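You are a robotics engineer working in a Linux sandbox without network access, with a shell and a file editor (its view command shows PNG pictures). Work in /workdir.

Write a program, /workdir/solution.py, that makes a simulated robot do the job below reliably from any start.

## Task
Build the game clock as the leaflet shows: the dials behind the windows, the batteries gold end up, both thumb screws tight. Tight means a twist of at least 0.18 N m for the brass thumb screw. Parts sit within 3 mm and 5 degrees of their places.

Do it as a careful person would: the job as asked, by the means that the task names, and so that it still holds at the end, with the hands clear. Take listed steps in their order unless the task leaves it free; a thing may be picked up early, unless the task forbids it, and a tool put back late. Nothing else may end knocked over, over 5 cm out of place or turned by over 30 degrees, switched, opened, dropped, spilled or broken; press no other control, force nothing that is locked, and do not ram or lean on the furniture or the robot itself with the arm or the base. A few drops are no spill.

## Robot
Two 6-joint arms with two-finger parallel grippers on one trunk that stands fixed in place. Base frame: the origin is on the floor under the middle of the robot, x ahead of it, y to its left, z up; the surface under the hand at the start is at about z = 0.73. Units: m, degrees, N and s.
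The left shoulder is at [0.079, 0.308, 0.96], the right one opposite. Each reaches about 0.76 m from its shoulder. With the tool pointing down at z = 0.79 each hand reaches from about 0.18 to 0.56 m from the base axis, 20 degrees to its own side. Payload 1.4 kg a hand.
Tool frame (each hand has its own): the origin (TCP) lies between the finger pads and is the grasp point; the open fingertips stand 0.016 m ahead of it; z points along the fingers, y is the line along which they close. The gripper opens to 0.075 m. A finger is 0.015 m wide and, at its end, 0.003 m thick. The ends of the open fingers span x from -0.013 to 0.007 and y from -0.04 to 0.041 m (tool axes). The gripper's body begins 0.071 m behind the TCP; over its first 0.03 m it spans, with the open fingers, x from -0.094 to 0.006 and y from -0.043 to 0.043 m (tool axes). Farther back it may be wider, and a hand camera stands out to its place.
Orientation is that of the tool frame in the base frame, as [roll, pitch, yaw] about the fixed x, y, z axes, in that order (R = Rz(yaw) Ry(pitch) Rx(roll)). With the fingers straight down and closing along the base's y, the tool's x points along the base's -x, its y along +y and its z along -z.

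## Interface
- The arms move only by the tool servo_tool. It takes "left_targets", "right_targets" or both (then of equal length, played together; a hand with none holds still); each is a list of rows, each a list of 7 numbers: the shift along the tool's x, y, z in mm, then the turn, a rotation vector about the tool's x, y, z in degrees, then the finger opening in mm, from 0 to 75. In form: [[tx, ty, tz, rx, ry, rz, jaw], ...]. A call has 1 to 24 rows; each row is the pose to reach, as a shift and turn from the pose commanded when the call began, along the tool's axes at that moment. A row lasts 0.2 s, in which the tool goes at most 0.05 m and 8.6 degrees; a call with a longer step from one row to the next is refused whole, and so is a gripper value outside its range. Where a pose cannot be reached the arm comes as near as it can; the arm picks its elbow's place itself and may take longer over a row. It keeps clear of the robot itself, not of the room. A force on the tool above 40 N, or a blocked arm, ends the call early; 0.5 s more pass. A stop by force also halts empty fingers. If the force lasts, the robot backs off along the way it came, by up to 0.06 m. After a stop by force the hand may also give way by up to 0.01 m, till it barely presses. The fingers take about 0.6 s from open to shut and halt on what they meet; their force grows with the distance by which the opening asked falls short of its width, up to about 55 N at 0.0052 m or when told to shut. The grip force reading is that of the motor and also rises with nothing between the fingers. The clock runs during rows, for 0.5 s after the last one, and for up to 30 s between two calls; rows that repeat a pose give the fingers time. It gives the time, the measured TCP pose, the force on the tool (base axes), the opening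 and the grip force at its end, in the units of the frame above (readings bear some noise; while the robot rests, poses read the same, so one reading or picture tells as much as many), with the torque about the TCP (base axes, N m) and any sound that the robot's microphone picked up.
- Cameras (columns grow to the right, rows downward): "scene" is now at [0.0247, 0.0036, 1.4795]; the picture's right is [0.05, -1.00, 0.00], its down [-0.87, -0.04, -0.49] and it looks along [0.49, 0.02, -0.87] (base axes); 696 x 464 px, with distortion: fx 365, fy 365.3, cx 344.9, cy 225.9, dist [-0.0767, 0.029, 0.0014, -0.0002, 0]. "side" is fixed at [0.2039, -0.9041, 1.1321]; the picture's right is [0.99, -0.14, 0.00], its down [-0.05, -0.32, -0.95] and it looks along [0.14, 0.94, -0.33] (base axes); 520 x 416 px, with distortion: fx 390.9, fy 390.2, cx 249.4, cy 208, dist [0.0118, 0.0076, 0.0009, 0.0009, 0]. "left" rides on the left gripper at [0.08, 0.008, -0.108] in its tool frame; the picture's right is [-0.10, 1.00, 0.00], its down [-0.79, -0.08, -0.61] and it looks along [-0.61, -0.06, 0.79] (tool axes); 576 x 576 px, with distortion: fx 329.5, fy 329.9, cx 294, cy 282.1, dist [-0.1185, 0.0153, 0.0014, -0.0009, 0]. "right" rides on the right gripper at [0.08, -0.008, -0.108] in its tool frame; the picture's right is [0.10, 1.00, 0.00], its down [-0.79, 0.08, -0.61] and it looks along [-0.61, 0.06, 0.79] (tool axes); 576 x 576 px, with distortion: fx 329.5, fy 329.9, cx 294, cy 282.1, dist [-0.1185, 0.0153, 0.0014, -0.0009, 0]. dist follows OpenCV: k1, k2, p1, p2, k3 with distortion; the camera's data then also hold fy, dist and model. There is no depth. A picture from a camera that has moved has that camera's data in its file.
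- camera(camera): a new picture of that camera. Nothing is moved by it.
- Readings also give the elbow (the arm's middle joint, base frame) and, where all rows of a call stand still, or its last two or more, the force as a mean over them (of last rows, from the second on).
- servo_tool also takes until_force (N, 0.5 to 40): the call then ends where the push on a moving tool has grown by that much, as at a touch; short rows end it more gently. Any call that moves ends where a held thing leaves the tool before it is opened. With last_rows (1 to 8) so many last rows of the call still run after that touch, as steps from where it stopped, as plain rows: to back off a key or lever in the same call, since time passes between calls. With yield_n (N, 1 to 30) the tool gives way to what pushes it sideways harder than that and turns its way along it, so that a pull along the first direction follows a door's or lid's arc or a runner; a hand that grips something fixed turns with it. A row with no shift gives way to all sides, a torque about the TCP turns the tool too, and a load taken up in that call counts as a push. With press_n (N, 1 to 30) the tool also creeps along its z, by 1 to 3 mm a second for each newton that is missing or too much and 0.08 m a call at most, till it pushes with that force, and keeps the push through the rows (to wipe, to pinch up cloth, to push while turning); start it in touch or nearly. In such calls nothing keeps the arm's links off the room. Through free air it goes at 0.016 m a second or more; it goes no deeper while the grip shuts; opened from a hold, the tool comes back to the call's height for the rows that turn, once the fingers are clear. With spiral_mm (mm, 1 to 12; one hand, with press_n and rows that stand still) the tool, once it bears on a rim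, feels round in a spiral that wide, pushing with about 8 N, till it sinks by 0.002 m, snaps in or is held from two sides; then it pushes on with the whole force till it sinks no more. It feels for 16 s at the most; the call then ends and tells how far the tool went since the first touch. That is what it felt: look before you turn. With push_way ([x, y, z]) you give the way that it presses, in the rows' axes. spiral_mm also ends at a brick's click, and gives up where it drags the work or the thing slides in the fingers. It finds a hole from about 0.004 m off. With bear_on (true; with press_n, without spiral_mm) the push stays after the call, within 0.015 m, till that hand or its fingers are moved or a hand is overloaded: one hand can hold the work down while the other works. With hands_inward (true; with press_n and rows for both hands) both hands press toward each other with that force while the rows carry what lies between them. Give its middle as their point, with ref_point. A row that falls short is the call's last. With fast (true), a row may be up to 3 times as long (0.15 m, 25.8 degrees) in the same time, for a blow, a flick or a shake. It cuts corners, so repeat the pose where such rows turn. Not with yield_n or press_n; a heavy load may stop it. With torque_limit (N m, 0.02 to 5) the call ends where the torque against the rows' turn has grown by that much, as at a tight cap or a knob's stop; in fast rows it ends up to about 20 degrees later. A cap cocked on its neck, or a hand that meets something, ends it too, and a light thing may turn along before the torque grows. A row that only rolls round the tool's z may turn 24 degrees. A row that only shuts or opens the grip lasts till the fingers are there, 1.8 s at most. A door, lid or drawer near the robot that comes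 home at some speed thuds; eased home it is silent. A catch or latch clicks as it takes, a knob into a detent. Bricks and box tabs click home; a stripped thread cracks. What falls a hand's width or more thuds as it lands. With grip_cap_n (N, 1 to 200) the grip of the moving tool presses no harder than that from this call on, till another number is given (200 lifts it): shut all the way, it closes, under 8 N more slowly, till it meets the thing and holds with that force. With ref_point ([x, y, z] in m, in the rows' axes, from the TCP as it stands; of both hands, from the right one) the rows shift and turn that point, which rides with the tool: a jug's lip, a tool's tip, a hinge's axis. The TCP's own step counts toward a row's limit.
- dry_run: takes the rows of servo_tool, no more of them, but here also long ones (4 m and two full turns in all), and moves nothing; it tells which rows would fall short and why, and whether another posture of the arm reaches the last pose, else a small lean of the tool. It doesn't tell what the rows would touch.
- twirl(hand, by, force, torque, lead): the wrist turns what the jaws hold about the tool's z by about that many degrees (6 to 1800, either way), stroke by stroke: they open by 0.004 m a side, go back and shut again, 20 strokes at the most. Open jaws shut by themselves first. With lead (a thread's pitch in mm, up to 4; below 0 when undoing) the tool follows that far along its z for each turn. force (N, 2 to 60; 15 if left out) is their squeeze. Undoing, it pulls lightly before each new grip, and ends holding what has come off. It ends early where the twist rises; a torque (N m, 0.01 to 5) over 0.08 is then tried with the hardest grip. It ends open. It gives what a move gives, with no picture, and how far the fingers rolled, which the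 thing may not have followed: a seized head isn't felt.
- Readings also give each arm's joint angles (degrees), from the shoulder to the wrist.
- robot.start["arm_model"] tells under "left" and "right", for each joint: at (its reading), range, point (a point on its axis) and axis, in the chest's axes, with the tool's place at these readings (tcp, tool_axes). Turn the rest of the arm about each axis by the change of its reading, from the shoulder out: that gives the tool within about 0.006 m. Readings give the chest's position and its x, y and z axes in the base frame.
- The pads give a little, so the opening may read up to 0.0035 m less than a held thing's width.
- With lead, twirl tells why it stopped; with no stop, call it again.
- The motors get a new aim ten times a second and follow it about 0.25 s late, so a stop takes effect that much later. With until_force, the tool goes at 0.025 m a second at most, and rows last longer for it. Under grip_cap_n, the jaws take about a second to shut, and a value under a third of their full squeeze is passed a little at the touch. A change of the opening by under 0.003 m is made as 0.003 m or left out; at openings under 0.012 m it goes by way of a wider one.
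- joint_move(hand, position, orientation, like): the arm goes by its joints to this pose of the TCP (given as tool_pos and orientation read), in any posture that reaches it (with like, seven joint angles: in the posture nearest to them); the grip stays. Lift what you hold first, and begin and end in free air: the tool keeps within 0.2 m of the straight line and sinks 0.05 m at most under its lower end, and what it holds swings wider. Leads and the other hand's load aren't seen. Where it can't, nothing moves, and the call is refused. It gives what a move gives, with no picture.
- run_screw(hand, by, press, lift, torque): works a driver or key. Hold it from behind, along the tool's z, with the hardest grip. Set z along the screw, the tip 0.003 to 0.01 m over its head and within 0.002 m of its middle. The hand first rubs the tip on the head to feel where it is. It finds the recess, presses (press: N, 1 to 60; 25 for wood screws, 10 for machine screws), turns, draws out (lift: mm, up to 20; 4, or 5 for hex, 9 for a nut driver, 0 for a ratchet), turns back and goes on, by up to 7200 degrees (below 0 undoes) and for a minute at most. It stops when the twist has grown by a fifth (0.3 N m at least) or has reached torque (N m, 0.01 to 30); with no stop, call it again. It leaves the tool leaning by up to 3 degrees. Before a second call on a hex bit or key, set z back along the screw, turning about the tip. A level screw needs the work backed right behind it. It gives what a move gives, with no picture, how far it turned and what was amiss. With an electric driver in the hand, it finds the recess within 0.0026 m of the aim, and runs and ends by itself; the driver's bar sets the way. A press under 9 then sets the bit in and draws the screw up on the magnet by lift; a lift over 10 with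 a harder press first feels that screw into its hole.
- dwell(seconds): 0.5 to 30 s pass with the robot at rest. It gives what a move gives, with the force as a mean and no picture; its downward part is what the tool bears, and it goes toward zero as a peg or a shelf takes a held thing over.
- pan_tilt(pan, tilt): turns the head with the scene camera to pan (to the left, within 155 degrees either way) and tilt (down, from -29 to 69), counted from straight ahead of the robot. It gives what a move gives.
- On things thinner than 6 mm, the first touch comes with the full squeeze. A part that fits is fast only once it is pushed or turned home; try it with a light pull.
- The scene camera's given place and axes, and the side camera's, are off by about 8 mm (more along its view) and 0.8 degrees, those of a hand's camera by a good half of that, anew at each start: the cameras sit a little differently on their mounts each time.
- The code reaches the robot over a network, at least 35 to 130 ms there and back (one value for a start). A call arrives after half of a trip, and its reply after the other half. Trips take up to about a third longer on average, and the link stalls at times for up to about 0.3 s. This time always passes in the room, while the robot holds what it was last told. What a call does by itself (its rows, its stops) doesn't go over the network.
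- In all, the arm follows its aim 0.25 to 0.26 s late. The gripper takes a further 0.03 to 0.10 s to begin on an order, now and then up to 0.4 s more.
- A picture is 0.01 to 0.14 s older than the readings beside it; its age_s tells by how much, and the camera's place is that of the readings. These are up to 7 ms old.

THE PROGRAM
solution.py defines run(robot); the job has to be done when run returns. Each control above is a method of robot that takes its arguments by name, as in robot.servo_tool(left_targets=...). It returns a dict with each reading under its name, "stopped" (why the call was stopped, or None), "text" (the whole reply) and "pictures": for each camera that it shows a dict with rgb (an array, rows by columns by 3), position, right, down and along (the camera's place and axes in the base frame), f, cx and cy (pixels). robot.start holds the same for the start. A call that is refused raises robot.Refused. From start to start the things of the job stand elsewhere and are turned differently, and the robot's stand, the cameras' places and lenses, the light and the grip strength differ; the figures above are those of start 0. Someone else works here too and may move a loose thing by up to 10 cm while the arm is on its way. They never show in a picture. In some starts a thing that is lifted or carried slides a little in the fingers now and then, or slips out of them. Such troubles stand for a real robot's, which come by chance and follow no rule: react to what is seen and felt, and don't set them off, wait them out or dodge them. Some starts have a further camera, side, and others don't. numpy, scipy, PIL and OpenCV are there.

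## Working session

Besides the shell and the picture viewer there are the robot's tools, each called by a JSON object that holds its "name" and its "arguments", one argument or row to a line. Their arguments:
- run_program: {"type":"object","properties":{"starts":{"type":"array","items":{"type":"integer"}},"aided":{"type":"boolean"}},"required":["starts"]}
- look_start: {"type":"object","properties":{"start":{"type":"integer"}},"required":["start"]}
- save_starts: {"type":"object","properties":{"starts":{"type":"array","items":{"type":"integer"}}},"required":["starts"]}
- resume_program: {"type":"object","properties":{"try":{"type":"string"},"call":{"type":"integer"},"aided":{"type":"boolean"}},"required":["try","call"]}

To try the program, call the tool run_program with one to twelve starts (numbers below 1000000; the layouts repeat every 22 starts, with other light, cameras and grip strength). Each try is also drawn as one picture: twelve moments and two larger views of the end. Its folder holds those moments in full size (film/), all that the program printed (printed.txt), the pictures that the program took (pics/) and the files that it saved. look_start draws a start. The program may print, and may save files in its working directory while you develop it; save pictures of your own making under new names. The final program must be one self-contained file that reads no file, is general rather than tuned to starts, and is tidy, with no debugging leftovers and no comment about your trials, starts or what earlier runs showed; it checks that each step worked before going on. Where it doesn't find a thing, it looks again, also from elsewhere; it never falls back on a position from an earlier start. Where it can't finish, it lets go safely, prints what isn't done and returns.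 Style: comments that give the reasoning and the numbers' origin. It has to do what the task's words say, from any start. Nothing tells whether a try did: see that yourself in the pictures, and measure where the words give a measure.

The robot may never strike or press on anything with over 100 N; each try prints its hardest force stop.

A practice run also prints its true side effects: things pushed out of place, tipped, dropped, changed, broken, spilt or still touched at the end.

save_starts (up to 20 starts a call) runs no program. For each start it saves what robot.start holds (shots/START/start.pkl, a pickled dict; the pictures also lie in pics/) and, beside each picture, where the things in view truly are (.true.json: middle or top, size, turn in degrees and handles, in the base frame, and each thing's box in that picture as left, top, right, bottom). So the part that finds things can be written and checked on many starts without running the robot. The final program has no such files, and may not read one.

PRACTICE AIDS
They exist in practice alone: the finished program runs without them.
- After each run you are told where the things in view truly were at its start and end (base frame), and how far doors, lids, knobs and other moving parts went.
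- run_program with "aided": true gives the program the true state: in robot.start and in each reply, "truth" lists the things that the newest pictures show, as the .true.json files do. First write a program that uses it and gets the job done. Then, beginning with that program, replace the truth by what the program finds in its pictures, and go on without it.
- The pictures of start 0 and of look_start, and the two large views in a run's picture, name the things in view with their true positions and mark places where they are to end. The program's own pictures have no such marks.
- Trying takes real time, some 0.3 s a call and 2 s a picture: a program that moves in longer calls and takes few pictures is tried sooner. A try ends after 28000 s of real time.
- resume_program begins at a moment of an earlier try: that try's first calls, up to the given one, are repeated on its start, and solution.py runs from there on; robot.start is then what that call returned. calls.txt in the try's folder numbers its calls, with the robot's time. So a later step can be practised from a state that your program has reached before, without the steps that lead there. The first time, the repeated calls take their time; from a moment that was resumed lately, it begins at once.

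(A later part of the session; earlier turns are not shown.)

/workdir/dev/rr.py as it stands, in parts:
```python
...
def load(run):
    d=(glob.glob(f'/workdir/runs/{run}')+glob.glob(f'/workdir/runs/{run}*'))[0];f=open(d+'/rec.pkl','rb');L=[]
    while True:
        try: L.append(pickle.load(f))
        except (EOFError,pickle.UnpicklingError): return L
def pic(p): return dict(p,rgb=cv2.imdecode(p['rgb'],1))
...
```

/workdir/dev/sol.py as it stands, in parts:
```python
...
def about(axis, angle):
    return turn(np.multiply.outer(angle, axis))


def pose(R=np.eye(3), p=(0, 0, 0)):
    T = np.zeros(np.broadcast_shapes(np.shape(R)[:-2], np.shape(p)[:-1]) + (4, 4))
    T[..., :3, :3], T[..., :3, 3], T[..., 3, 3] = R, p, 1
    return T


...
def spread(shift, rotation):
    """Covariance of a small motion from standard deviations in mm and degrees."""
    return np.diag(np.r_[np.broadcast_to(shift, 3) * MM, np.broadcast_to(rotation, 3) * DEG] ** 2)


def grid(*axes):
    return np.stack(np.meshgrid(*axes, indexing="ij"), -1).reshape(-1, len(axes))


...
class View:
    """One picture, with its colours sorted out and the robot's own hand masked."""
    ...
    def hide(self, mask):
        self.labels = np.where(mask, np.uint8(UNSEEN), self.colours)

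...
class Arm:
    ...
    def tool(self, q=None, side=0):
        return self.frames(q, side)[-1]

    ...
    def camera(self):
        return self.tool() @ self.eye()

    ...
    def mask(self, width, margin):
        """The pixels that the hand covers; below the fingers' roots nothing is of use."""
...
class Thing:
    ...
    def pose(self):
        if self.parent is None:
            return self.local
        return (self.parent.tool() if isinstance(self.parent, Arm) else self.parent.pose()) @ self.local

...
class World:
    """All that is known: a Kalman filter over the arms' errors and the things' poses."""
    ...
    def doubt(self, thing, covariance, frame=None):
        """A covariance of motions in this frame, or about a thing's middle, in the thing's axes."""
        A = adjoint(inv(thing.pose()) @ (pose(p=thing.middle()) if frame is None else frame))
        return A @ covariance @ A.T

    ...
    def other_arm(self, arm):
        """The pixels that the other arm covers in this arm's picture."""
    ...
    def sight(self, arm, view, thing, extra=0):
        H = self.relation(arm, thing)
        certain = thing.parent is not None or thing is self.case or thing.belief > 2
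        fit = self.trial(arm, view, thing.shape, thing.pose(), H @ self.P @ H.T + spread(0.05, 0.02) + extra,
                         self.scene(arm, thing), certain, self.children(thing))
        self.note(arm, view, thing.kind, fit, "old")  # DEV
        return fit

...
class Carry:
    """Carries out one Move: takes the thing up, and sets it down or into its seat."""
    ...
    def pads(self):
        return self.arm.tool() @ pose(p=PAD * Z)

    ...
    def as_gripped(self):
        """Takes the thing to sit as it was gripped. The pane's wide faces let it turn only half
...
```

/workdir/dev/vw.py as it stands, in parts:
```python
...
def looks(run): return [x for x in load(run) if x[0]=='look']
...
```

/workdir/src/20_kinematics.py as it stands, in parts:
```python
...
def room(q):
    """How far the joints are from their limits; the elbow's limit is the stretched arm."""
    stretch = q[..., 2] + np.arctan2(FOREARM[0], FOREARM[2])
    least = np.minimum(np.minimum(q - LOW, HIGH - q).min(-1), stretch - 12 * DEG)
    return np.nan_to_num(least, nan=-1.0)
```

```bash
cd /workdir; awk '/== the pane/{f=1} f{print; n++} /== the movement/{if(f)exit}' runs/055_start229/log.txt | cut -c1-130; echo ----; awk '/== the pane/{f=1} f{print; n++} /== the movement/{if(f)exit}' runs/055_start214/log.txt | cut -c1-130; echo ---; awk '/== the pane/{f=1} f{print; n++} /== the movement/{if(f)exit}' runs/055_start205/log.txt | cut -c1-130
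```

```text
== the pane (part 1) | call 78 look 19 t 164 cpu 50
pane left cost 7.1 0 tilt 60/60 skew 22 t 163.9
  look 0 False True [0.0, 0.0, -0.1, -0.0, 0.0, 0.0]
  anchor [-2.9, -1.5, 2.1, 0.3, -0.2, -0.8]
  look 1 False False [-0.0, -0.1, 0.1, -0.1, -0.0, 0.0]
  look 2 True False [-0.2, -0.4, 0.3, -0.3, 0.2, 0.5]
  miss [1.2, 0.6, 1.1, -0.2, 0.1, -0.3]
  width 1.9 of 3.0, 60 N
  hold True False case False [-0.3, -0.2, -0.1, 0.2, 0.2, 0.0]
  hold True False case True [-0.9, 0.0, -0.2, 0.2, 0.2, 0.2]
  hold True False case True [-5.0, -0.0, -1.1, 0.2, 1.3, 0.1]
  thread [-4.0, 3.9, 99.7, 0.1, 3.0, 0.1]
  thread [-3.4, 5.0, 92.3, 0.2, 2.9, 0.1]
  thread [4.9, 4.3, 92.7, 0.1, 3.0, -0.3]
  thread [7.0, 5.2, 88.0, 0.4, -0.3, -0.4]
  thread [3.6, -2.7, 87.5, 0.3, -0.4, -0.2]
  peck 0 mouth 92.0 drop 23.4 [10.2, 4.8, 85.0, 1.8, -2.1, -0.3]
  peck 1 mouth 92.0 drop 23.4 [8.0, 1.8, 86.1, 1.6, -1.4, -0.6]
  hold True False case False [-6.7, -0.2, -0.3, 0.1, 1.4, -0.1]
  peck 2 mouth 92.0 drop 23.4 [6.2, 0.1, 87.5, 1.3, -1.0, -0.1]
  peck 3 mouth 92.0 drop 23.4 [4.5, -0.2, 87.3, 1.7, -1.1, -0.3]
  peck 4 mouth 92.0 drop 23.4 [4.2, -0.7, 87.1, 2.1, -1.2, -0.6]
  peck 5 mouth 92.0 drop 23.4 [3.8, -1.9, 87.2, 1.8, -1.0, 0.0]
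  hold True False case False [-0.4, -0.1, -0.0, 0.1, 0.1, 0.1]
  peck 6 mouth 92.0 drop 23.4 [2.6, -4.5, 89.9, 1.1, -0.9, -0.2]
  peck 7 mouth 92.0 drop 23.4 [1.8, -5.0, 90.0, 1.2, -0.8, 0.1]
  peck 8 mouth 92.0 drop 23.4 [4.6, -2.7, 89.7, 1.1, -1.0, 0.4]
  peck 9 mouth 92.0 drop 23.4 [2.0, -4.1, 90.1, 1.0, -1.0, -0.1]
  hold True False case False [-0.2, -0.5, -0.0, -0.2, 0.1, 0.1]
  peck 10 mouth 92.0 drop 23.4 [5.0, -3.8, 89.9, 1.5, -1.2, -0.9]
  peck 11 mouth 92.0 drop 23.4 [1.9, -2.2, 90.2, 1.1, -1.0, -1.0]
  peck 12 mouth 92.0 drop 23.4 [0.8, -3.7, 85.7, 0.8, -0.6, 0.0]
  peck 13 mouth 92.0 drop 23.4 [0.4, -3.1, 75.4, 1.2, -0.9, 0.1]
  peck 14 mouth 92.0 drop 23.4 [0.7, -3.4, 66.2, 1.3, -0.9, -0.2]
  peck 15 mouth 92.0 drop 23.4 [0.5, -3.3, 54.8, 1.0, -0.8, 0.0]
  peck 16 mouth 92.0 drop 23.4 [0.1, -2.9, 43.2, 0.9, -0.6, -0.0]
  peck 17 mouth 92.0 drop 23.4 [0.3, -2.9, 31.3, 1.2, -0.6, -0.1]
Trouble: the pane does not go in.
== the pane (part 1) | call 133 look 29 t 281 cpu 60
pane left cost 3.6 0 tilt 17/60 skew 0 t 275.7
  hold True False case True [0.1, -0.0, -0.0, -0.0, -0.0, -0.1]
  hold True False case False [-0.8, -0.0, -0.2, 0.2, 0.2, 0.1]
  thread [-3.9, 5.9, 103.8, 0.5, 5.1, -0.1]
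  thread [-4.2, 5.3, 93.3, 0.3, 5.1, -0.2]
  thread [-0.3, 3.9, 90.0, -0.4, 6.0, 0.8]
  thread [-0.2, 3.1, 84.6, -0.5, 1.2, 0.6]
  thread [-0.1, -0.3, 85.9, -0.1, 0.3, 0.7]
  peck 0 mouth 92.0 drop 23.4 [-0.8, -0.9, 70.4, 0.3, 0.2, 0.3]
  peck 1 mouth 92.0 drop 23.4 [-0.1, -1.5, 55.3, 0.3, 0.2, -0.2]
  peck 2 mouth 92.0 drop 23.4 [1.2, -2.2, 50.2, 0.0, -1.3, -0.4]
  peck 3 mouth 92.0 drop 23.4 [1.7, -1.0, 46.1, -0.4, -1.7, -0.3]
  peck 4 mouth 92.0 drop 23.4 [2.4, -0.8, 40.9, -0.2, -2.0, -0.4]
  peck 5 mouth 92.0 drop 23.4 [2.3, -0.5, 28.9, 0.2, -1.1, -0.6]
  peck 6 mouth 92.0 drop 23.4 [2.5, -0.6, 28.0, 0.4, -1.3, -0.6]
  peck 7 mouth 92.0 drop 23.4 [1.5, -0.3, 24.8, 0.5, -0.7, -0.4]
  hold False True case False [-0.8, -0.0, -0.2, 0.2, 0.2, 0.1]
  depth [1.5, -0.3, 24.8, 0.5, -0.7, -0.4]
  seated False True 2 [0.0, 0.0, 0.0, -0.0, 0.0, -0.0]
== the movement (part 2) | call 158 look 33 t 331 cpu 66
----
== the pane (part 1) | call 119 look 31 t 241 cpu 61
pane left cost 1.3 0 tilt 20/20 skew 0 t 241.3
  look 0 True False [-0.0, -0.3, -0.0, 0.0, -0.0, -0.0]
  look 1 True False [-0.0, -0.2, -0.0, 0.3, -0.0, 0.1]
  look 2 False False [-0.0, -0.2, -0.0, 0.3, -0.0, 0.1]
  miss [0.3, -1.4, -1.9, 0.5, 0.1, 0.2]
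  miss [-1.7, -1.0, 3.5, 0.3, -0.1, 0.2]
  miss [-0.7, -1.1, 4.9, 0.7, 0.1, 0.1]
  miss [3.4, 4.9, -6.8, -0.9, 0.1, -0.4]
Trouble: the hand does not get down to the pane.
== the pane (part 1) | call 141 look 35 t 278 cpu 64
pane left cost 1.8 0 tilt 40/40 skew 0 t 277.6
  look 0 False True [-0.0, 0.0, 0.0, -0.0, 0.0, 0.0]
  look 1 True False [0.1, 0.3, -0.1, 0.0, -0.1, -0.1]
  look 2 False False [0.0, 0.4, -0.1, 0.0, -0.1, -0.1]
  miss [0.8, 0.8, 1.1, -0.3, -0.1, 0.3]
  width 2.1 of 3.0, 59 N
  hold False False case False [0.0, 0.0, 0.0, -0.0, 0.0, -0.0]
  hold False False case True [0.0, 0.0, 0.0, -0.0, 0.0, -0.0]
  hold True False case True [-24.4, -0.4, 4.1, -0.3, 18.1, -0.3]
Trouble: the case has moved, or the pane in the fingers.
== the pane (part 1) | call 163 look 41 t 322 cpu 72
pane left cost 3.8 0 tilt 42/60 skew 0 t 322.4
  hold True False case True [-0.7, -0.5, -0.0, -0.0, 0.1, -0.2]
Trouble: the case has moved, or the pane in the fingers.
== the pane (part 1) | call 167 look 42 t 330 cpu 75
pane left cost 3.7 0 tilt 58/40 skew 0 t 330.2
  hold True False case True [1.5, -0.5, -1.3, -0.4, -1.1, -0.2]
  hold True False case True [-0.8, -0.5, 0.8, -0.2, 0.7, -0.4]
  thread [-4.0, 1.8, 98.7, -0.3, 3.0, 0.0]
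  thread [-3.8, 2.8, 90.8, -0.2, 3.1, -0.0]
  thread [1.4, 1.0, 89.3, -0.6, 3.5, -0.0]
  thread [1.3, 1.9, 85.7, -0.2, 1.0, -0.3]
  thread [0.8, -0.4, 86.2, 0.5, 0.4, -0.2]
  peck 0 mouth 92.0 drop 23.4 [-0.0, 0.1, 70.8, 0.5, 0.1, -0.1]
  peck 1 mouth 92.0 drop 23.4 [0.7, -0.2, 55.2, 0.3, -0.2, -0.2]
  peck 2 mouth 92.0 drop 23.4 [0.8, -0.3, 39.7, 0.3, -0.1, -0.2]
  peck 3 mouth 92.0 drop 23.4 [1.6, -0.3, 24.5, 0.3, -0.1, -0.3]
  hold True True case False [-0.1, -0.1, -0.0, -0.0, -0.2, 0.0]
  depth [1.8, 0.7, 23.9, 0.5, -1.0, 0.3]
  seated True True 3 [0.1, 0.0, 0.5, 0.0, -0.1, -0.0]
== the movement (part 2) | call 185 look 46 t 360 cpu 79
---
== the pane (part 1) | call 86 look 24 t 190 cpu 67
pane left cost 4.6 0 tilt 50/50 skew 11 t 104.6
  look 0 False True [0.0, -0.1, -0.0, 0.0, -0.0, -0.0]
  look 1 False True [-0.0, 0.3, -0.0, 0.0, -0.0, 0.0]
  look 2 False True [-0.0, 0.3, -0.1, 0.0, -0.0, 0.0]
  miss [0.7, -1.0, 0.8, 0.4, 0.1, -0.1]
  width 2.1 of 3.0, 55 N
  hold True False case True [-0.8, 0.0, 0.6, -0.1, 0.2, 0.4]
  hold True False case False [0.2, 0.0, 0.0, 0.0, -0.4, 0.3]
  hold True False case True [0.2, -0.2, 0.2, -0.0, -0.2, 0.2]
  hold True False case False [0.4, -0.2, 0.1, -0.1, -0.4, 0.2]
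Trouble: the case is not where it was.
== the pane (part 1) | call 117 look 32 t 247 cpu 76
pane left cost 3.1 0 tilt 12/50 skew 0 t 241.4
  hold True False case False [0.4, -0.2, 0.1, -0.1, -0.4, 0.2]
  hold True False case True [0.0, -0.1, 0.1, -0.0, -0.1, 0.2]
  hold True False case False [0.3, -0.2, 0.1, -0.1, -0.3, 0.1]
  thread [3.8, 4.2, 106.4, -0.2, -4.8, -0.2]
  thread [5.0, 3.7, 93.3, -0.2, -4.9, -0.0]
  thread [-0.2, 3.3, 95.4, -0.0, -5.5, -0.1]
  thread [-0.2, 0.2, 82.4, -0.6, -1.1, 0.1]
  thread [0.6, -0.6, 84.2, -0.1, -0.3, -0.6]
  peck 0 mouth 92.0 drop 23.4 [0.8, -0.9, 71.0, 0.4, 0.3, -0.1]
  peck 1 mouth 92.0 drop 23.4 [0.6, -1.3, 56.4, 0.4, 0.4, -0.0]
  peck 2 mouth 92.0 drop 23.4 [0.3, 0.1, 41.3, 0.4, 0.3, -0.1]
  peck 3 mouth 92.0 drop 23.4 [0.2, -0.4, 25.8, 0.4, 0.3, -0.1]
  peck 4 mouth 92.0 drop 23.4 [0.2, -0.3, 21.7, 0.4, 0.4, -0.1]
  hold True True case False [0.7, -0.1, 0.7, 0.0, -0.2, -0.1]
  depth [-0.3, -0.2, 23.3, 0.6, 0.7, -0.3]
  seated False True 2 [0.0, -0.0, -0.0, -0.0, 0.0, 0.0]
== the movement (part 2) | call 143 look 37 t 296 cpu 81
```

```bash
cd /workdir/dev; cat > t8.py <<'EOF'
from rr import *
L=load(sys.argv[1]);lo,hi=map(int,sys.argv[2:4]);n=0;last=None
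for x in L:
    if x[0]=='look': n+=1
    if x[0]=='read': last=x[1]
    if lo<=n<hi:
        if x[0]=='look': print('look',n)
        if x[0]=='follow':
            _,name,goal,aim,push,q,load_,free=x
            print(name,'goal',np.round(goal/DEG,1),'aim-goal',np.round((aim-goal)/DEG,1),'q-goal',np.round((q-goal)/DEG,1),'room %.0f'%(room(goal)/DEG),'F',last[name+'_contact_force'],last['text'][:0],last['stopped'] or '')
EOF
python t8.py 055_start227 32 39 | cut -c1-210; python t8.py 055_start227 39 42 | cut -c1-210 | head -16; cat ../src/20_kinematics.py; sed -n 1,131p ../src/45_arm.py
```

```text
look 32
right goal [-45. -15.   5. -10.   0.   0.] aim-goal [-0.2 -0.5  0.7  0.3 -0.5  0.4] q-goal [-0.1  0.2 -0.2  0.5  0.1 -0. ] room 8 F [0.4, 0.5, -1.0]  
left goal [-59.1  40.1 -19.6 -54.7  41.8  47.2] aim-goal [-0.3  0.6 -0.7 -0.3  0.7  0.3] q-goal [-0.  -0.3  0.2  0.1  0.  -0.2] room 45 F [-2.2, 5.5, -1.9]  
look 33
left goal [-53.9  26.    0.7 -62.6  37.3  41.7] aim-goal [ 0.2 -1.2  0.2 -0.3 -0.2 -0.3] q-goal [-0.2  0.3 -0.6  0.7  0.4  0.2] room 51 F [1.4, -4.1, 0.0]  
look 34
left goal [-58.9  40.8 -20.1 -53.4  40.   47. ] aim-goal [-0.3  0.6 -0.7  0.2  0.7  0.3] q-goal [ 0.2 -0.  -0.2  1.2  0.2 -0.4] room 44 F [-2.0, 5.4, -1.2]  
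left goal [-59.   40.9 -19.6 -54.   40.   47. ] aim-goal [-0.3  0.6  0.2 -0.3  0.   0.3] q-goal [ 0.2  0.  -0.4  1.3  0.5 -0.3] room 45 F [-0.2, 0.4, 1.3]  
look 35
left goal [-57.7  44.8 -29.4 -44.9  35.5  48. ] aim-goal [ 0.2  0.6 -0.7  0.2 -0.2  0.4] q-goal [ 0.4 -0.1  0.3  1.3  1.4 -0.4] room 35 F [-6.2, 9.8, -2.6]  
left goal [-57.4  44.9 -27.3 -47.   35.5  48. ] aim-goal [ 0.1  0.6  0.3 -0.6 -0.2  0.4] q-goal [ 0.   0.2  0.   1.6  1.3 -0.2] room 37 F [1.1, -1.4, 2.9]  
left goal [-56.6  46.  -29.3 -46.7  35.2  47.2] aim-goal [ 0.2  0.6 -0.7 -0.6 -0.2 -0.3] q-goal [ 0.1  0.1  0.   1.9  1.  -0.1] room 35 F [-2.1, 4.9, -1.0]  
left goal [-58.6  42.6 -19.9 -55.5  39.8  46.8] aim-goal [-0.3 -1.3  0.3 -0.6  0.7 -0.3] q-goal [ 0.2  0.2 -0.2  1.6  0.7 -0.4] room 44 F [3.1, -5.2, 0.0]  
left goal [-58.7  40.7 -16.8 -57.   39.8  46.5] aim-goal [-0.3 -1.3  0.3 -0.6 -0.2  0.1] q-goal [ 0.1  0.1  0.2  0.4  0.5 -0.2] room 47 F [2.9, -2.9, -0.8]  
left goal [-58.6  41.4 -13.9 -60.7  39.7  46.5] aim-goal [-0.3  0.6  0.3 -0.6 -0.2  0.4] q-goal [ 0.  -0.2  0.3  0.3  0.4 -0.2] room 48 F [0.6, -0.2, 0.3]  
left goal [-58.6  42.5 -12.  -63.6  39.7  46.6] aim-goal [-0.3  0.6  0.3 -0.6 -0.2  0.4] q-goal [-0.  -0.1  0.2  0.6  0.4 -0.2] room 48 F [0.0, 1.2, 1.0]  
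left goal [-58.7  43.8 -10.2 -66.5  39.8  46.6] aim-goal [-0.3  0.6  0.3 -0.6 -0.2  0.4] q-goal [-0.1  0.  -0.2  1.4  0.4  0.1] room 48 F [-0.8, 0.9, 1.0]  
left goal [-58.7  45.1  -8.8 -69.3  39.8  46.6] aim-goal [-0.1  0.6  0.3 -0.6 -0.2  0.2] q-goal [-0.1 -1.2 -0.6  2.4  1.1 -0. ] room 48 F [-1.3, 0.5, 5.5]  
left goal [-58.7  45.1  -8.8 -69.3  39.8  46.6] aim-goal [ 0.2  0.6  0.3 -0.6 -0.2  0.4] q-goal [-0.  -1.3 -0.3  2.   1.4 -0.1] room 48 F [-2.3, 0.0, 6.7]  
left goal [-58.8  45.   -9.4 -68.5  39.8  46.8] aim-goal [-0.1  0.6  0.3 -0.6 -0.2  0.4] q-goal [-0.1 -1.  -0.4  2.2  1.   0.1] room 48 F [-1.9, 1.0, 6.0]  
look 36
left goal [-58.8  45.2 -10.  -68.2  39.8  46.8] aim-goal [ 0.   0.6  0.3 -0.6 -0.2  0.2] q-goal [ 0.  -1.1 -0.1  2.4  0.9  0. ] room 48 F [-3.3, 3.2, 4.2]  
look 37
left goal [-58.7  39.9 -20.  -51.7  40.6  46.7] aim-goal [ 0.2 -1.3 -0.7  0.2 -0.2 -0.3] q-goal [ 0.2 -0.3  0.9 -0.9  0.  -0.1] room 44 F [1.6, -0.6, -1.8]  
left goal [-58.4  40.1 -35.9 -36.4  40.6  46.5] aim-goal [ 0.2  0.6 -0.7  0.2 -0.2 -0.3] q-goal [ 0.  -0.1  0.1 -0.2 -0.   0. ] room 28 F [-2.7, 4.3, -2.5]  
left goal [ 15.   0.  10. -25.   0.   0.] aim-goal [ 0.3 -0.8  0.3  0.3 -0.4 -0.3] q-goal [-0.1  0.  -0.1 -0.2  0.2  0.1] room 23 F [5.5, 0.4, 2.1]  
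right goal [ -2.8  26.8  -0.1 -15.8  27.6 -73.7] aim-goal [ 0.2  0.8 -0.5 -0.6  0.4 -0.4] q-goal [ 0.   0.   0.2 -0.5 -0.3  0.1] room 14 F [-3.0, -1.3, 0.0]  
look 38
right goal [-45. -15.   5. -10.   0.   0.] aim-goal [-0.2 -0.5  0.7  0.3 -0.5  0.4] q-goal [-0.  -0.   0.4 -0.1 -0.2 -0.1] room 8 F [1.5, -0.4, 1.5]  
left goal [-59.5  39.4 -18.1 -56.2  42.7  47.1] aim-goal [-0.3  0.6 -0.7 -0.6  0.7  0.4] q-goal [-0.1  0.1 -0.6  0.7 -0.2  0.5] room 45 F [-2.6, 4.7, -0.5]  
look 39
left goal [-54.6  24.7   2.4 -65.4  40.   41.8] aim-goal [ 0.2 -1.2  0.3 -0.6 -0.2 -0.3] q-goal [-0.1  0.  -0.1  0.2 -0.1  0.3] room 48 F [1.3, -3.9, -0.8]  
look 40
left goal [-59.5  39.4 -18.  -56.4  42.7  47.1] aim-goal [-0.3  0.6 -0.7  0.2  0.7  0.4] q-goal [-0.  -0.4  0.3 -0.2 -0.2 -0. ] room 45 F [-1.8, 5.6, -1.3]  
left goal [-59.6  39.6 -17.5 -57.   42.7  47.1] aim-goal [-0.3  0.6  0.3 -0.6  0.7  0.4] q-goal [-0.1 -0.2  0.  -0.3 -0.   0.3] room 45 F [-0.4, 3.8, 0.2]  
look 41
left goal [-59.1  41.8 -23.3 -51.1  40.2  48.2] aim-goal [ 0.2  0.6 -0.7  0.2 -0.2  0.3] q-goal [-0.1  0.1 -0.2  0.2  0.3  0.1] room 41 F [-3.2, 4.6, -2.2]  
left goal [-58.8  42.1 -21.5 -53.1  40.2  48.2] aim-goal [ 0.2  0.6  0.3 -0.5 -0.2 -0. ] q-goal [-0.1 -0.1  0.3 -0.2  0.2 -0. ] room 43 F [-1.1, 1.2, 0.1]  
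left goal [-58.   43.  -23.1 -53.1  39.8  47.3] aim-goal [ 0.2  0.7 -0.7  0.2 -0.2 -0.3] q-goal [-0.4  0.2 -0.1  1.2 -0.4  0. ] room 41 F [-5.7, 6.6, -2.0]  
left goal [-59.2  41.3 -17.8 -58.5  42.6  46.9] aim-goal [-0.3 -1.3  0.3 -0.5  0.7 -0.3] q-goal [-0.3  0.3 -0.3  1.7 -0.8  0.2] room 45 F [2.8, -3.4, -0.2]  
left goal [-59.2  39.4 -14.8 -59.9  42.5  46.6] aim-goal [ 0.2 -1.3  0.3 -0.5  0.7 -0.3] q-goal [-0.1  0.3 -0.4  0.6 -0.6  0.3] room 45 F [1.8, -5.1, -0.1]  
left goal [-59.5  40.1 -11.8 -63.1  42.8  47.3] aim-goal [-0.3  0.6  0.3 -0.5  0.7  0.3] q-goal [-0.1 -0.3 -0.4  0.5 -0.8  0.1] room 45 F [0.4, -1.7, 2.8]  
left goal [-59.9  41.  -10.3 -65.4  42.8  47.4] aim-goal [-0.3  0.6  0.3 -0.5  0.7  0.3] q-goal [ 0.  -1.1 -0.8  1.1 -0.3 -0. ] room 45 F [0.5, -0.8, 4.8]  
left goal [-59.9  41.2  -9.9 -66.1  42.8  47.4] aim-goal [-0.3  0.6  0.3 -0.5  0.7  0.3] q-goal [-0.1 -1.4 -0.9  1.3 -0.  -0.2] room 45 F [0.7, -0.3, 5.3]  
left goal [-59.9  40.6 -10.5 -64.9  42.9  47.4] aim-goal [-0.2  0.6  0.3 -0.5  0.7  0.3] q-goal [ 0.  -0.7 -0.6  0.7 -0.  -0.1] room 45 F [-0.8, -0.2, 3.3]  
# ----------------------------------------------------------------------------- kinematics
# The chain of robot.start["arm_model"], restated with zero angles where the upper arm stands
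# upright, the forearm level and the fingers point down.

UPPER_ARM, FOREARM, WRIST_DROP = 0.264, np.array([0.245, 0, 0.06]), 0.074
JOINTS = (((0, 0, 0), Z), ((0.02, 0, 0), Y), (UPPER_ARM * Z, Y), (FOREARM, Y),
          (-WRIST_DROP * Z, X), ((0, 0, 0), Z))
FLANGE = pose(np.diag([-1.0, 1, -1]), (-0.044, 0, -0.1663))
LOW = np.array([-148, -88, -88, -178, -88, -118]) * DEG
HIGH = np.array([173, 118, 85, -2, 88, 118]) * DEG


def chain(base, q):
    """The frames of the six joints and of the tool, for joint angles (..., 6)."""
    frames = [base]
    for j, (offset, axis) in enumerate(JOINTS):
        frames.append(frames[-1] @ pose(about(axis, q[..., j]), offset))
    return frames[1:] + [frames[-1] @ FLANGE]


def solve(base, tool):
    """Joint angles (elbow up) for tool poses; NaN where the arm is too short."""
    wrist = inv(base) @ tool @ inv(FLANGE)
    p = wrist[..., :3, 3]
    q1 = np.arctan2(p[..., 1], p[..., 0])
    R = about(Z, -q1) @ wrist[..., :3, :3]
    pitch = np.arctan2(R[..., 0, 2], R[..., 2, 2])
    out = np.hypot(p[..., 0], p[..., 1]) - JOINTS[1][0][0] + WRIST_DROP * np.sin(pitch)
    up = p[..., 2] + WRIST_DROP * np.cos(pitch)
    fore = norm(FOREARM)
    cosine = (out ** 2 + up ** 2 - UPPER_ARM ** 2 - fore ** 2) / (2 * UPPER_ARM * fore)
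    bend = np.arccos(np.where(np.abs(cosine) <= 1, cosine, np.nan))
    q2 = np.arctan2(out, up) - np.arctan2(fore * np.sin(bend), UPPER_ARM + fore * np.cos(bend))
    q3 = bend - np.arctan2(FOREARM[0], FOREARM[2])
    return np.stack([q1, q2, q3, pitch - q2 - q3, -np.arcsin(np.clip(R[..., 1, 2], -1, 1)),
                     np.arctan2(R[..., 1, 0], R[..., 1, 1])], -1)


def jacobian(frames):
    """Motion of the tool per joint, as (velocity of the base origin, spin) in base axes."""
    axes = np.stack([F[..., :3, :3] @ axis for F, (_, axis) in zip(frames, JOINTS)], -2)
    points = np.stack([F[..., :3, 3] for F in frames[:6]], -2)
    return np.swapaxes(np.concatenate([np.cross(points, axes), axes], -1), -1, -2)


def levers(frames, point, force):
    """The torque on each joint of a force that acts at a point."""
    return np.einsum("...ij,...i->...j", jacobian(frames),
                     np.concatenate([np.broadcast_to(force, point.shape), np.cross(point, force)], -1))


def room(q):
    """How far the joints are from their limits; the elbow's limit is the stretched arm."""
    stretch = q[..., 2] + np.arctan2(FOREARM[0], FOREARM[2])
    least = np.minimum(np.minimum(q - LOW, HIGH - q).min(-1), stretch - 12 * DEG)
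    return np.nan_to_num(least, nan=-1.0)
# ------------------------------------------------------------------------ model of an arm

# A finger in the tool frame (mm), measured with the other hand's camera. At each z: the x of
# its slanted far edge and its thickness; the edge near the camera runs straight along z.
FINGER = np.array([(16, -6, 2.5), (0, -19, 4.5), (-12, -30, 7), (-35, -53, 14.5), (-46, -72, 19),
                   (-52, -94, 22), (-59, -94, 25)]) * MM
FINGER_NEAR = 6.5 * MM


def finger(z):
    return (np.interp(-z, -FINGER[:, 0], FINGER[:, k]) for k in (1, 2))


class Arm:
    """Where an arm truly is, from its readings and from the errors found so far.

    The errors come in six groups of six. For each joint: a fixed offset, sag in proportion
    to the hand's lever, play that falls to the side of the last motion, and a drift that
    takes up the rest and is forgotten as the arm moves on. Then the small displacements of
    the arm's base and of the camera on its mount.
    """
    # The pitch and the lean of the wrist give the most: 2 to 3 degrees for 0.3 m of lever.
    USUAL = np.array([[0] * 6, (0, 0.35, -0.05, 1.9, 2.7, 0), (-0.15, -0.04, 0, -0.01, -0.03, -0.04)]
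                     + [[0] * 6] * 3) * DEG
    DOUBT = np.r_[np.array([0.6, 0.5, 0.6, 2.8, 2, 2.2, 0.01, 0.15, 0.15, 0.6, 0.7, 1,
                            0.03, 0.03, 0.03, 0.04, 0.04, 0.04, 0.12, 0.12, 0.12, 0.2, 0.2, 0.2]) * DEG,
                  np.sqrt(np.diag(spread(1.5, 0.2))), np.sqrt(np.diag(spread((4, 4, 6.5), 0.4)))]

    def __init__(self, name, slot, start):
        self.name, self.slots = name, slice(slot, slot + 36)
        points = np.add(start["arm_model"][name]["point"], start["chest position"])
        self.base = pose(p=np.round((*points[0, :2], points[1, 2]), 3))
        self.errors, self.side, self.q = self.prior()[0], np.zeros(6), None
        self.read(start)
        picture = start["pictures"][name]
        axes = Rotation.from_matrix(np.c_[picture["right"], picture["down"], picture["along"]])
        self.mount = inv(chain(self.base, self.q)[-1]) @ pose(axes.as_matrix(), picture["position"])
        self.lens, self.gauged = Lens(picture), []

    def prior(self):
        """The errors' mean and covariance at the start.

        The fingertips are read to some mm though the wrist is off by degrees. So the readings
        must count from a base that is set to make up for offsets and sag as well as it can,
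        over the middle of the arm's range; its displacement follows from them.
        """
        tips = pose(FLANGE[:3, :3], self.base[:3, 3] + grid((0.3, 0.44), (-0.1, 0.1), (-0.17, -0.07)))
        q = solve(self.base, tips)
        J, at_tips = jacobian(chain(self.base, q)), np.array([adjoint(inv(tip))[:3] for tip in tips])
        misses = at_tips @ np.concatenate([J, J * self.lever(q)[:, None]], 2)
        mix = np.eye(36)
        mix[24:30, :12] = -np.linalg.lstsq(np.vstack(at_tips) @ adjoint(self.base), np.vstack(misses), rcond=None)[0]
        return (mix @ self.USUAL.ravel()).reshape(6, 6), mix * self.DOUBT ** 2 @ mix.T

    def read(self, reply):
        """Takes the motors' angles from the tool's pose, which is given more finely than they."""
        R = Rotation.from_euler("xyz", reply[self.name + "_orientation"], degrees=True).as_matrix()
        q = solve(self.base, pose(R, reply[self.name + "_tool_pos"]))
        if np.isnan(q).any():
            mirror = -1 if self.name == "left" else 1
            q = (np.delete(reply[self.name + "_joint angles"], 2) - (0, 0, 90, 90, 90, 0)) * DEG
            q *= (mirror, 1, 1, 1, -mirror, -mirror)
        self.q, self.width = q, max(reply[self.name + "_width"], 0)

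    def lever(self, q):
        frames = chain(self.base, q)
        return levers(frames, apply(frames[-1], (-0.04, 0, -0.1)), -Z / 0.3)

    def bend(self, q, side):
        offset, sag, play, drift = self.errors[:4]
        return offset + sag * self.lever(q) + play * side + drift

    def frames(self, q=None, side=0):
        """The true frames at these motor angles, or as the arm stands."""
        if q is None:
            q, side = self.q, self.side
        return chain(self.base @ nudge(self.errors[4]), q + self.bend(q, side))

    def tool(self, q=None, side=0):
        return self.frames(q, side)[-1]

    def angles(self, tool, side=0):
        """The motor angles that bring the tool to these true poses."""
        q = solve(self.base @ nudge(self.errors[4]), tool)
        known = np.nan_to_num(q)
        return q - self.bend(known - self.errors[0], side)

    def eye(self):
        return self.mount @ nudge(self.errors[5])

    def camera(self):
        return self.tool() @ self.eye()

    def sway(self, camera=False):
        """The motion of the tool or the camera, in base axes, for each of the errors."""
        J = jacobian(self.frames())
        return np.hstack([J, J * self.lever(self.q), J * self.side, J, adjoint(self.base),
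                          adjoint(self.camera()) * camera])

    def mask(self, width, margin):
        """The pixels that the hand covers; below the fingers' roots nothing is of use."""
        mask = np.zeros(self.lens.size[::-1], np.uint8)
        for side in (-1, 1):
            rings = [[(x, side * (width / 2 + y), z) for x in (far, FINGER_NEAR) for y in (0, thick)]
                     for z, far, thick in FINGER]
            rings = self.lens.project(apply(inv(self.eye()), np.array(rings))).round().astype(np.int32)
            for pair in zip(rings, rings[1:]):
                hull = cv2.convexHull(np.vstack(pair))
                cv2.fillConvexPoly(mask, hull, 1)
                cv2.polylines(mask, [hull], True, 1, 2 * margin + 1)
        root = self.lens.project(apply(inv(self.eye()), (FINGER_NEAR, 0, FINGER[-1, 0])))
        mask[int(root[1]) - 15:] = mask[:3] = mask[:, :3] = mask[:, -3:] = 1
        return mask > 0

    def finger_marks(self, T):
        """The outline of the fingertips, as marks for View.align; T is the tool in the camera."""
        z = np.linspace(14, -10, 13) * MM
        far, thick = finger(z)
        points, across = [], []
        for side in (-1, 1):
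            outer = np.c_[0 * z + FINGER_NEAR, side * (self.width / 2 + thick), z]
            inner = np.c_[far, 0 * z + side * self.width / 2, z]
            tip = np.array([FINGER_NEAR, side * (self.width / 2 + FINGER[0, 2] / 2), FINGER[0, 0]])
            lines = [(outer, side * Y), (tip + np.outer(np.linspace(-0.4, 0.4, 5), Y * MM), Z)]
            for line, outward in lines + [(inner, -side * Y)] * (self.width > 0.03):
                way = unit(np.cross(line - inv(T)[:3, 3], np.gradient(line, axis=0)))
                points.append(line)
                across.append(way * np.sign(way @ outward)[:, None])
        points = np.vstack(points)
        step = PAINT_MIX[COLOURS.index("table")] - PAINT_MIX[COLOURS.index("dark")]
        return points, np.vstack(across), step + 0 * points, np.zeros(len(points), bool)
```

```bash
cd /workdir/dev; python vw.py 055_start227 32 33 34 35 39 40 q >/dev/null
```

```text
(no output)
```

View /workdir/v/a.png

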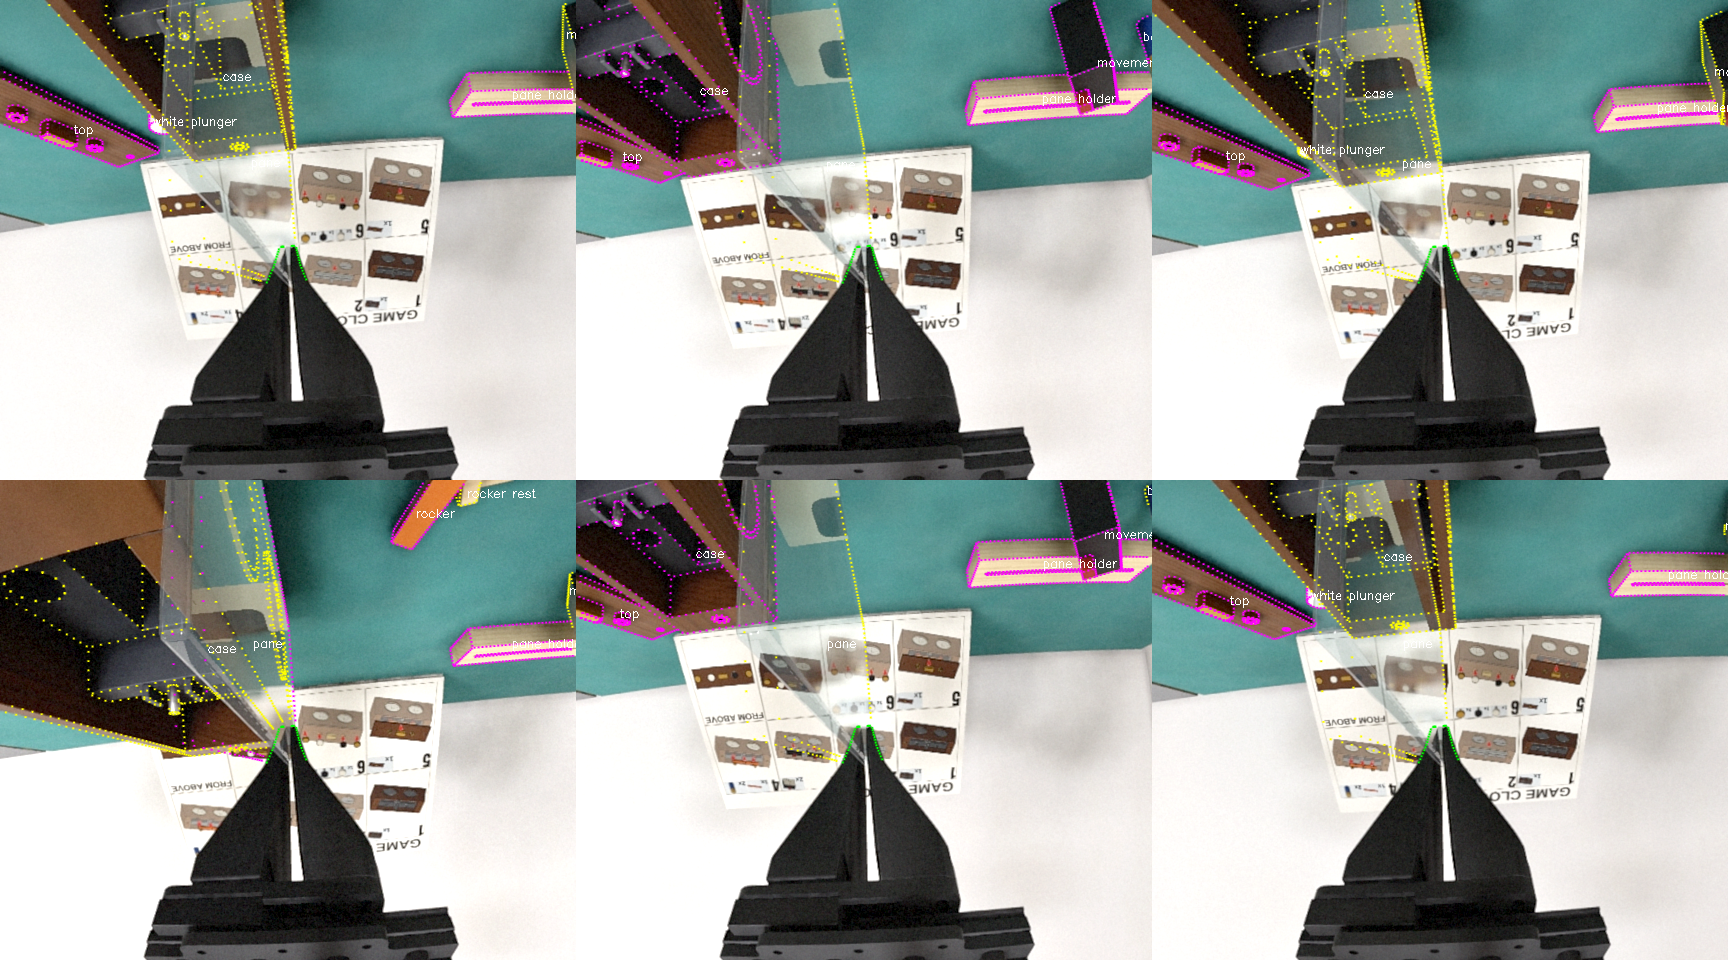

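```bash
cd /workdir/dev; cat > t9.py <<'EOF'
"""brute-force in-hand pane poses"""
from vw import *
for run in sys.argv[1:]:
    run,*k=run.split(':');k=[int(i) for i in k] or [0,1,2];n=0;g0=None
    for i,x in enumerate(looks(run)):
        arms,things,*_=pickle.loads(x[4])
        if not [t for t in things if t.kind=='pane' and t.parent is arms[x[1]=='right']]: continue
        w=World.__new__(World);w.arms,w.things,P,w.pictures,w.case,w.sought=pickle.loads(x[4])
        for t in w.things: t.shape=SHAPES[t.kind];t.speed=np.zeros(3)
        w.P=np.zeros((312,)*2);w.P[:len(P),:len(P)]=P;w.rng=np.random.default_rng(0)
        a=w.arms[x[1]=='right'];t=next(t for t in w.things if t.kind=='pane' and t.parent is a)
        if g0 is None: g0=t.local;print(run,'pads in pane',np.round((inv(g0)@pose(p=PAD*Z))[:3,3]/MM),'tool z',np.round(inv(g0)[:3,2],2))
        n+=1
        if n-1 not in k:
            if n>max(k): break
            continue
        c=Carry.__new__(Carry);c.world,c.thing,c.arm=w,t,a
        v=View(pic(x[2]),a.lens);v.hide(a.mask(a.width,3)|w.other_arm(a));res=[]
        pad=pose(p=(inv(g0)@pose(p=PAD*Z))[:3,3])
        for dx,dz,ry in grid((-8,-4,0,4,8),(-12,-8,-4,0,4),(-5,-2.5,0,2.5,5)):
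            c.hand=type('H',(),dict(gripped=g0@pad@pose(about(Y,ry*DEG),(dx*MM,0,dz*MM))@inv(pad),balks=0));c.as_gripped()
            f=w.sight(a,v,t,w.doubt(t,spread((1,0,1),(0,.5,0)),c.pads()))
            if f: res.append((f.score,gap(g0@pad,inv(a.tool())@a.camera()@f.pose@pad)/np.repeat((MM,DEG),3),(dx,dz,ry)))
        res.sort(key=lambda r:-r[0]);z=[r for r in res if not any(r[2])]
        print(' look',i,'zero %.2f |'%(z[0][0] if z else -1),' '.join('%.2f[%.1f %.1f %.1f]'%(s,m[0],m[2],m[4]) for s,m,_ in res[:7]),flush=True)
EOF
(python t9.py 055_start227:0:1:2:4 054_start227 048_start194 055_start194 > /tmp/a.txt 2>&1 &); timeout 400 python t9.py 054_start222 055_start205 048_start200 053_start215 055_start214 > /tmp/b.txt 2>&1; sleep 5; cat /tmp/a.txt /tmp/b.txt
```

```text
055_start227 pads in pane [-40.  -0.  75.] tool z [-0.77  0.   -0.64]
 look 27 zero 0.39 | 0.49[7.9 -7.8 -5.3] 0.48[7.7 -5.8 -4.0] 0.45[7.4 -5.3 -2.6] 0.45[0.4 -8.1 -5.1] 0.44[7.6 -4.1 -3.4] 0.44[7.9 3.1 -2.9] 0.44[8.1 3.0 -4.9]
 look 28 zero 0.54 | 0.56[0.2 -0.8 0.4] 0.54[0.1 -1.4 0.1] 0.54[0.0 -1.9 -0.2] 0.53[1.0 -1.2 0.1] 0.49[7.3 -5.7 -2.6] 0.49[1.6 0.2 -1.6] 0.49[-4.7 -6.0 -2.5]
 look 29 zero 0.34 | 0.41[0.5 -0.4 0.6] 0.40[1.9 2.6 0.2] 0.40[1.4 0.8 1.1] 0.40[0.7 0.3 1.0] 0.37[1.0 1.7 -0.3] 0.37[1.1 2.6 0.2] 0.36[1.9 1.7 -0.4]
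 look 32 zero 0.58 | 0.76[-4.5 -2.2 4.3] 0.75[-4.2 -0.4 5.6] 0.69[0.9 -2.6 2.9] 0.68[-2.7 6.2 1.5] 0.67[0.8 -1.4 3.8] 0.67[1.1 -2.3 3.0] 0.65[-5.0 6.1 -1.9]
054_start227 pads in pane [-39.  -0.  80.] tool z [-0.77 -0.   -0.64]
 look 27 zero 0.41 | 0.48[8.5 -0.9 -0.7] 0.47[8.0 -12.0 -2.5] 0.46[8.4 -3.1 -6.0] 0.45[8.0 -3.5 -2.4] 0.44[8.3 3.1 0.2] 0.44[-4.6 -3.5 -5.1] 0.44[4.8 -0.5 -4.5]
 look 28 zero 0.58 | 0.58[1.1 -1.1 -0.4] 0.56[1.7 -1.8 -1.0] 0.56[2.6 -0.9 -0.5] 0.55[1.1 -1.0 -0.3] 0.54[1.8 -1.6 -0.9] 0.54[1.5 1.0 1.7] 0.52[2.2 0.8 1.2]
 look 29 zero 0.61 | 0.67[3.2 -1.0 -0.8] 0.67[3.1 -1.3 -0.9] 0.67[1.4 1.4 2.0] 0.65[1.5 3.3 3.2] 0.62[3.1 -1.9 -1.4] 0.62[-7.9 5.0 4.1] 0.62[2.8 3.0 2.7]
048_start194 pads in pane [-2.  0. 80.] tool z [ 0.94 -0.   -0.34]
 look 23 zero 0.79 | 0.84[-2.9 -2.4 1.3] 0.80[1.6 -5.9 2.4] 0.79[-4.2 0.5 3.2] 0.79[2.6 -7.8 1.9] 0.79[-1.0 -3.6 1.4] 0.79[1.3 -7.2 1.9] 0.78[1.8 -6.7 1.3]
 look 24 zero 0.65 | 0.78[2.5 -8.0 2.1] 0.77[1.8 -5.3 3.6] 0.76[3.8 -8.6 2.1] 0.75[1.8 -6.3 2.8] 0.75[0.4 -4.8 3.8] 0.75[1.4 -7.5 2.2] 0.75[1.2 -3.3 4.4]
 look 25 zero 0.62 | 0.66[1.0 -8.6 0.8] 0.65[0.7 -5.3 2.5] 0.65[0.8 -12.2 -1.5] 0.65[0.7 -9.8 -0.7] 0.65[3.1 -12.2 -1.4] 0.64[-1.3 -8.3 0.3] 0.63[-3.3 -2.3 1.0]
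055_start194 pads in pane [ 0. -0. 77.] tool z [-0.5   0.   -0.87]
 look 36 zero 0.82 | 0.96[-1.1 -0.8 -2.0] 0.95[-2.9 -5.9 -4.8] 0.94[-0.1 0.1 -2.2] 0.93[-1.7 -3.8 -4.4] 0.93[-2.1 -2.9 -2.7] 0.92[1.5 1.3 -3.1] 0.92[0.6 -0.9 -4.1]
 look 37 zero 0.94 | 1.00[-0.8 0.2 1.0] 0.98[-0.7 -0.7 0.2] 0.98[1.1 3.0 1.4] 0.98[1.9 3.9 1.2] 0.97[-0.2 -1.3 -1.4] 0.97[1.1 2.0 0.7] 0.97[0.6 -1.6 -2.2]
 look 38 zero 1.00 | 1.00[-2.8 -4.2 -1.0] 1.00[-1.8 -2.3 -0.5] 1.00[-2.0 -1.7 0.5] 1.00[-0.5 -1.9 -2.3] 1.00[-0.7 -1.2 -1.0] 1.00[-0.8 -0.5 -0.1] 1.00[0.1 -0.4 -1.1]
054_start222 pads in pane [-40.  -0.  77.] tool z [-0.77 -0.   -0.64]
 look 27 zero 0.84 | 0.91[4.0 4.0 -2.3] 0.88[4.5 2.3 0.3] 0.88[3.9 0.9 -0.4] 0.87[4.2 -3.9 -4.9] 0.84[-0.2 1.0 -0.3] 0.82[-3.8 1.0 -0.3] 0.81[-7.9 0.7 -0.4]
 look 28 zero 0.51 | 0.86[4.2 0.0 -2.3] 0.86[1.1 4.0 -4.7] 0.85[1.1 0.0 -4.7] 0.85[4.1 4.0 -4.7] 0.85[4.3 -4.0 -4.9] 0.85[1.4 -0.0 -2.3] 0.85[7.4 -0.1 -4.8]
 look 29 zero 0.63 | 0.86[7.6 -0.1 -2.3] 0.85[3.7 3.9 -2.2] 0.85[1.2 4.0 -2.3] 0.85[3.9 -0.0 -2.3] 0.84[-0.2 0.5 -0.2] 0.84[7.7 4.1 -0.2] 0.84[0.7 4.0 -4.8]
055_start205 pads in pane [-41.   0.  78.] tool z [-0.77  0.   -0.64]
 look 27 zero 0.59 | 0.64[7.2 -3.1 -0.0] 0.63[-4.3 -3.4 -0.2] 0.60[3.6 0.5 0.5] 0.60[-8.2 -3.5 -0.3] 0.59[-0.6 0.7 0.1] 0.58[-0.8 1.4 0.6] 0.58[3.1 1.6 0.9]
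 look 28 zero 0.81 | 0.83[-0.1 -0.1 -0.4] 0.81[-0.1 -0.3 -0.4] 0.78[-7.6 -0.8 -0.7] 0.77[7.3 -0.1 -0.3] 0.76[7.5 -0.1 -0.1] 0.75[-8.3 -0.9 -0.8] 0.75[-0.1 -0.5 -0.6]
 look 29 zero 0.77 | 0.90[-0.1 -0.5 -0.5] 0.85[4.0 -0.0 -0.3] 0.84[-0.1 -0.4 -0.5] 0.84[4.2 -0.1 -0.2] 0.84[3.4 -0.4 -0.5] 0.83[6.8 -0.3 -0.5] 0.82[-3.5 -0.3 -0.5]
048_start200 pads in pane [-1.  0. 79.] tool z [-0.77  0.   -0.64]
 look 33 zero 0.82 | 0.84[-1.2 4.0 -3.7] 0.83[-1.5 0.9 -1.0] 0.82[-0.4 1.2 -0.8] 0.81[-0.8 0.6 -1.3] 0.80[0.2 4.0 -2.0] 0.80[0.7 1.6 -0.5] 0.80[-0.0 4.8 -3.5]
 look 34 zero 0.72 | 0.72[-0.3 0.8 -1.1] 0.71[-0.7 0.1 -1.6] 0.69[1.1 1.2 -0.8] 0.69[-0.9 2.8 -2.5] 0.69[0.8 0.5 -1.3] 0.69[0.7 2.4 0.2] 0.69[3.3 4.9 -1.9]
 look 35 zero 0.69 | 0.70[1.0 1.2 -0.8] 0.69[-0.2 0.9 -1.0] 0.68[1.1 0.2 -1.6] 0.68[-1.5 1.7 -0.4] 0.67[0.4 3.7 -2.2] 0.66[-1.8 -0.2 -1.8] 0.66[-0.5 -0.0 -1.7]
053_start215 pads in pane [-1. -0. 78.] tool z [-0.77  0.   -0.64]
 look 23 zero 0.99 | 0.99[1.1 -0.6 -0.1] 0.96[3.9 0.2 0.3] 0.93[-1.4 -2.8 -1.6] 0.93[0.2 0.4 -3.5] 0.93[1.4 3.8 -3.8] 0.93[1.5 -2.0 -1.2] 0.93[-0.5 -1.1 -0.4]
 look 24 zero 0.74 | 0.87[-2.4 0.2 -2.1] 0.87[-1.5 2.0 -0.8] 0.85[-0.1 3.1 -0.9] 0.85[-1.4 -2.7 -1.5] 0.85[-4.5 -3.1 -1.6] 0.85[0.5 -2.8 -1.8] 0.84[-0.8 0.4 -1.9]
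 look 25 zero 0.78 | 0.90[-0.9 0.4 -2.0] 0.89[-2.5 0.2 -2.1] 0.88[0.9 0.5 -2.0] 0.87[1.3 2.8 -0.3] 0.87[-0.3 2.3 -0.6] 0.87[-1.4 2.7 -1.0] 0.85[-1.5 -2.9 -1.6]
055_start214 pads in pane [ 0. -0. 78.] tool z [ 0.64  0.   -0.77]
 look 38 zero 0.87 | 0.95[-8.1 1.1 3.5] 0.92[-7.6 -0.9 4.4] 0.91[3.4 0.7 -4.5] 0.90[4.1 -2.4 -1.7] 0.90[-1.0 3.5 -2.6] 0.89[-4.9 5.7 -4.2] 0.89[-0.5 4.1 -4.8]
 look 39 zero 0.75 | 0.83[-8.2 3.9 -0.1] 0.83[-8.1 0.1 2.5] 0.82[-8.0 -3.6 5.1] 0.82[-8.2 -1.9 3.5] 0.81[-8.3 -6.0 6.1] 0.81[-8.2 1.7 0.8] 0.80[-4.7 5.1 -2.0]
 look 40 zero 0.60 | 0.94[-8.9 -9.1 4.2] 0.93[-8.8 -11.1 5.0] 0.93[-8.5 -9.9 3.3] 0.92[-1.2 -11.8 0.1] 0.91[-5.1 -7.4 0.4] 0.91[-8.8 -7.7 2.5] 0.91[-8.9 -4.5 -0.1]
```

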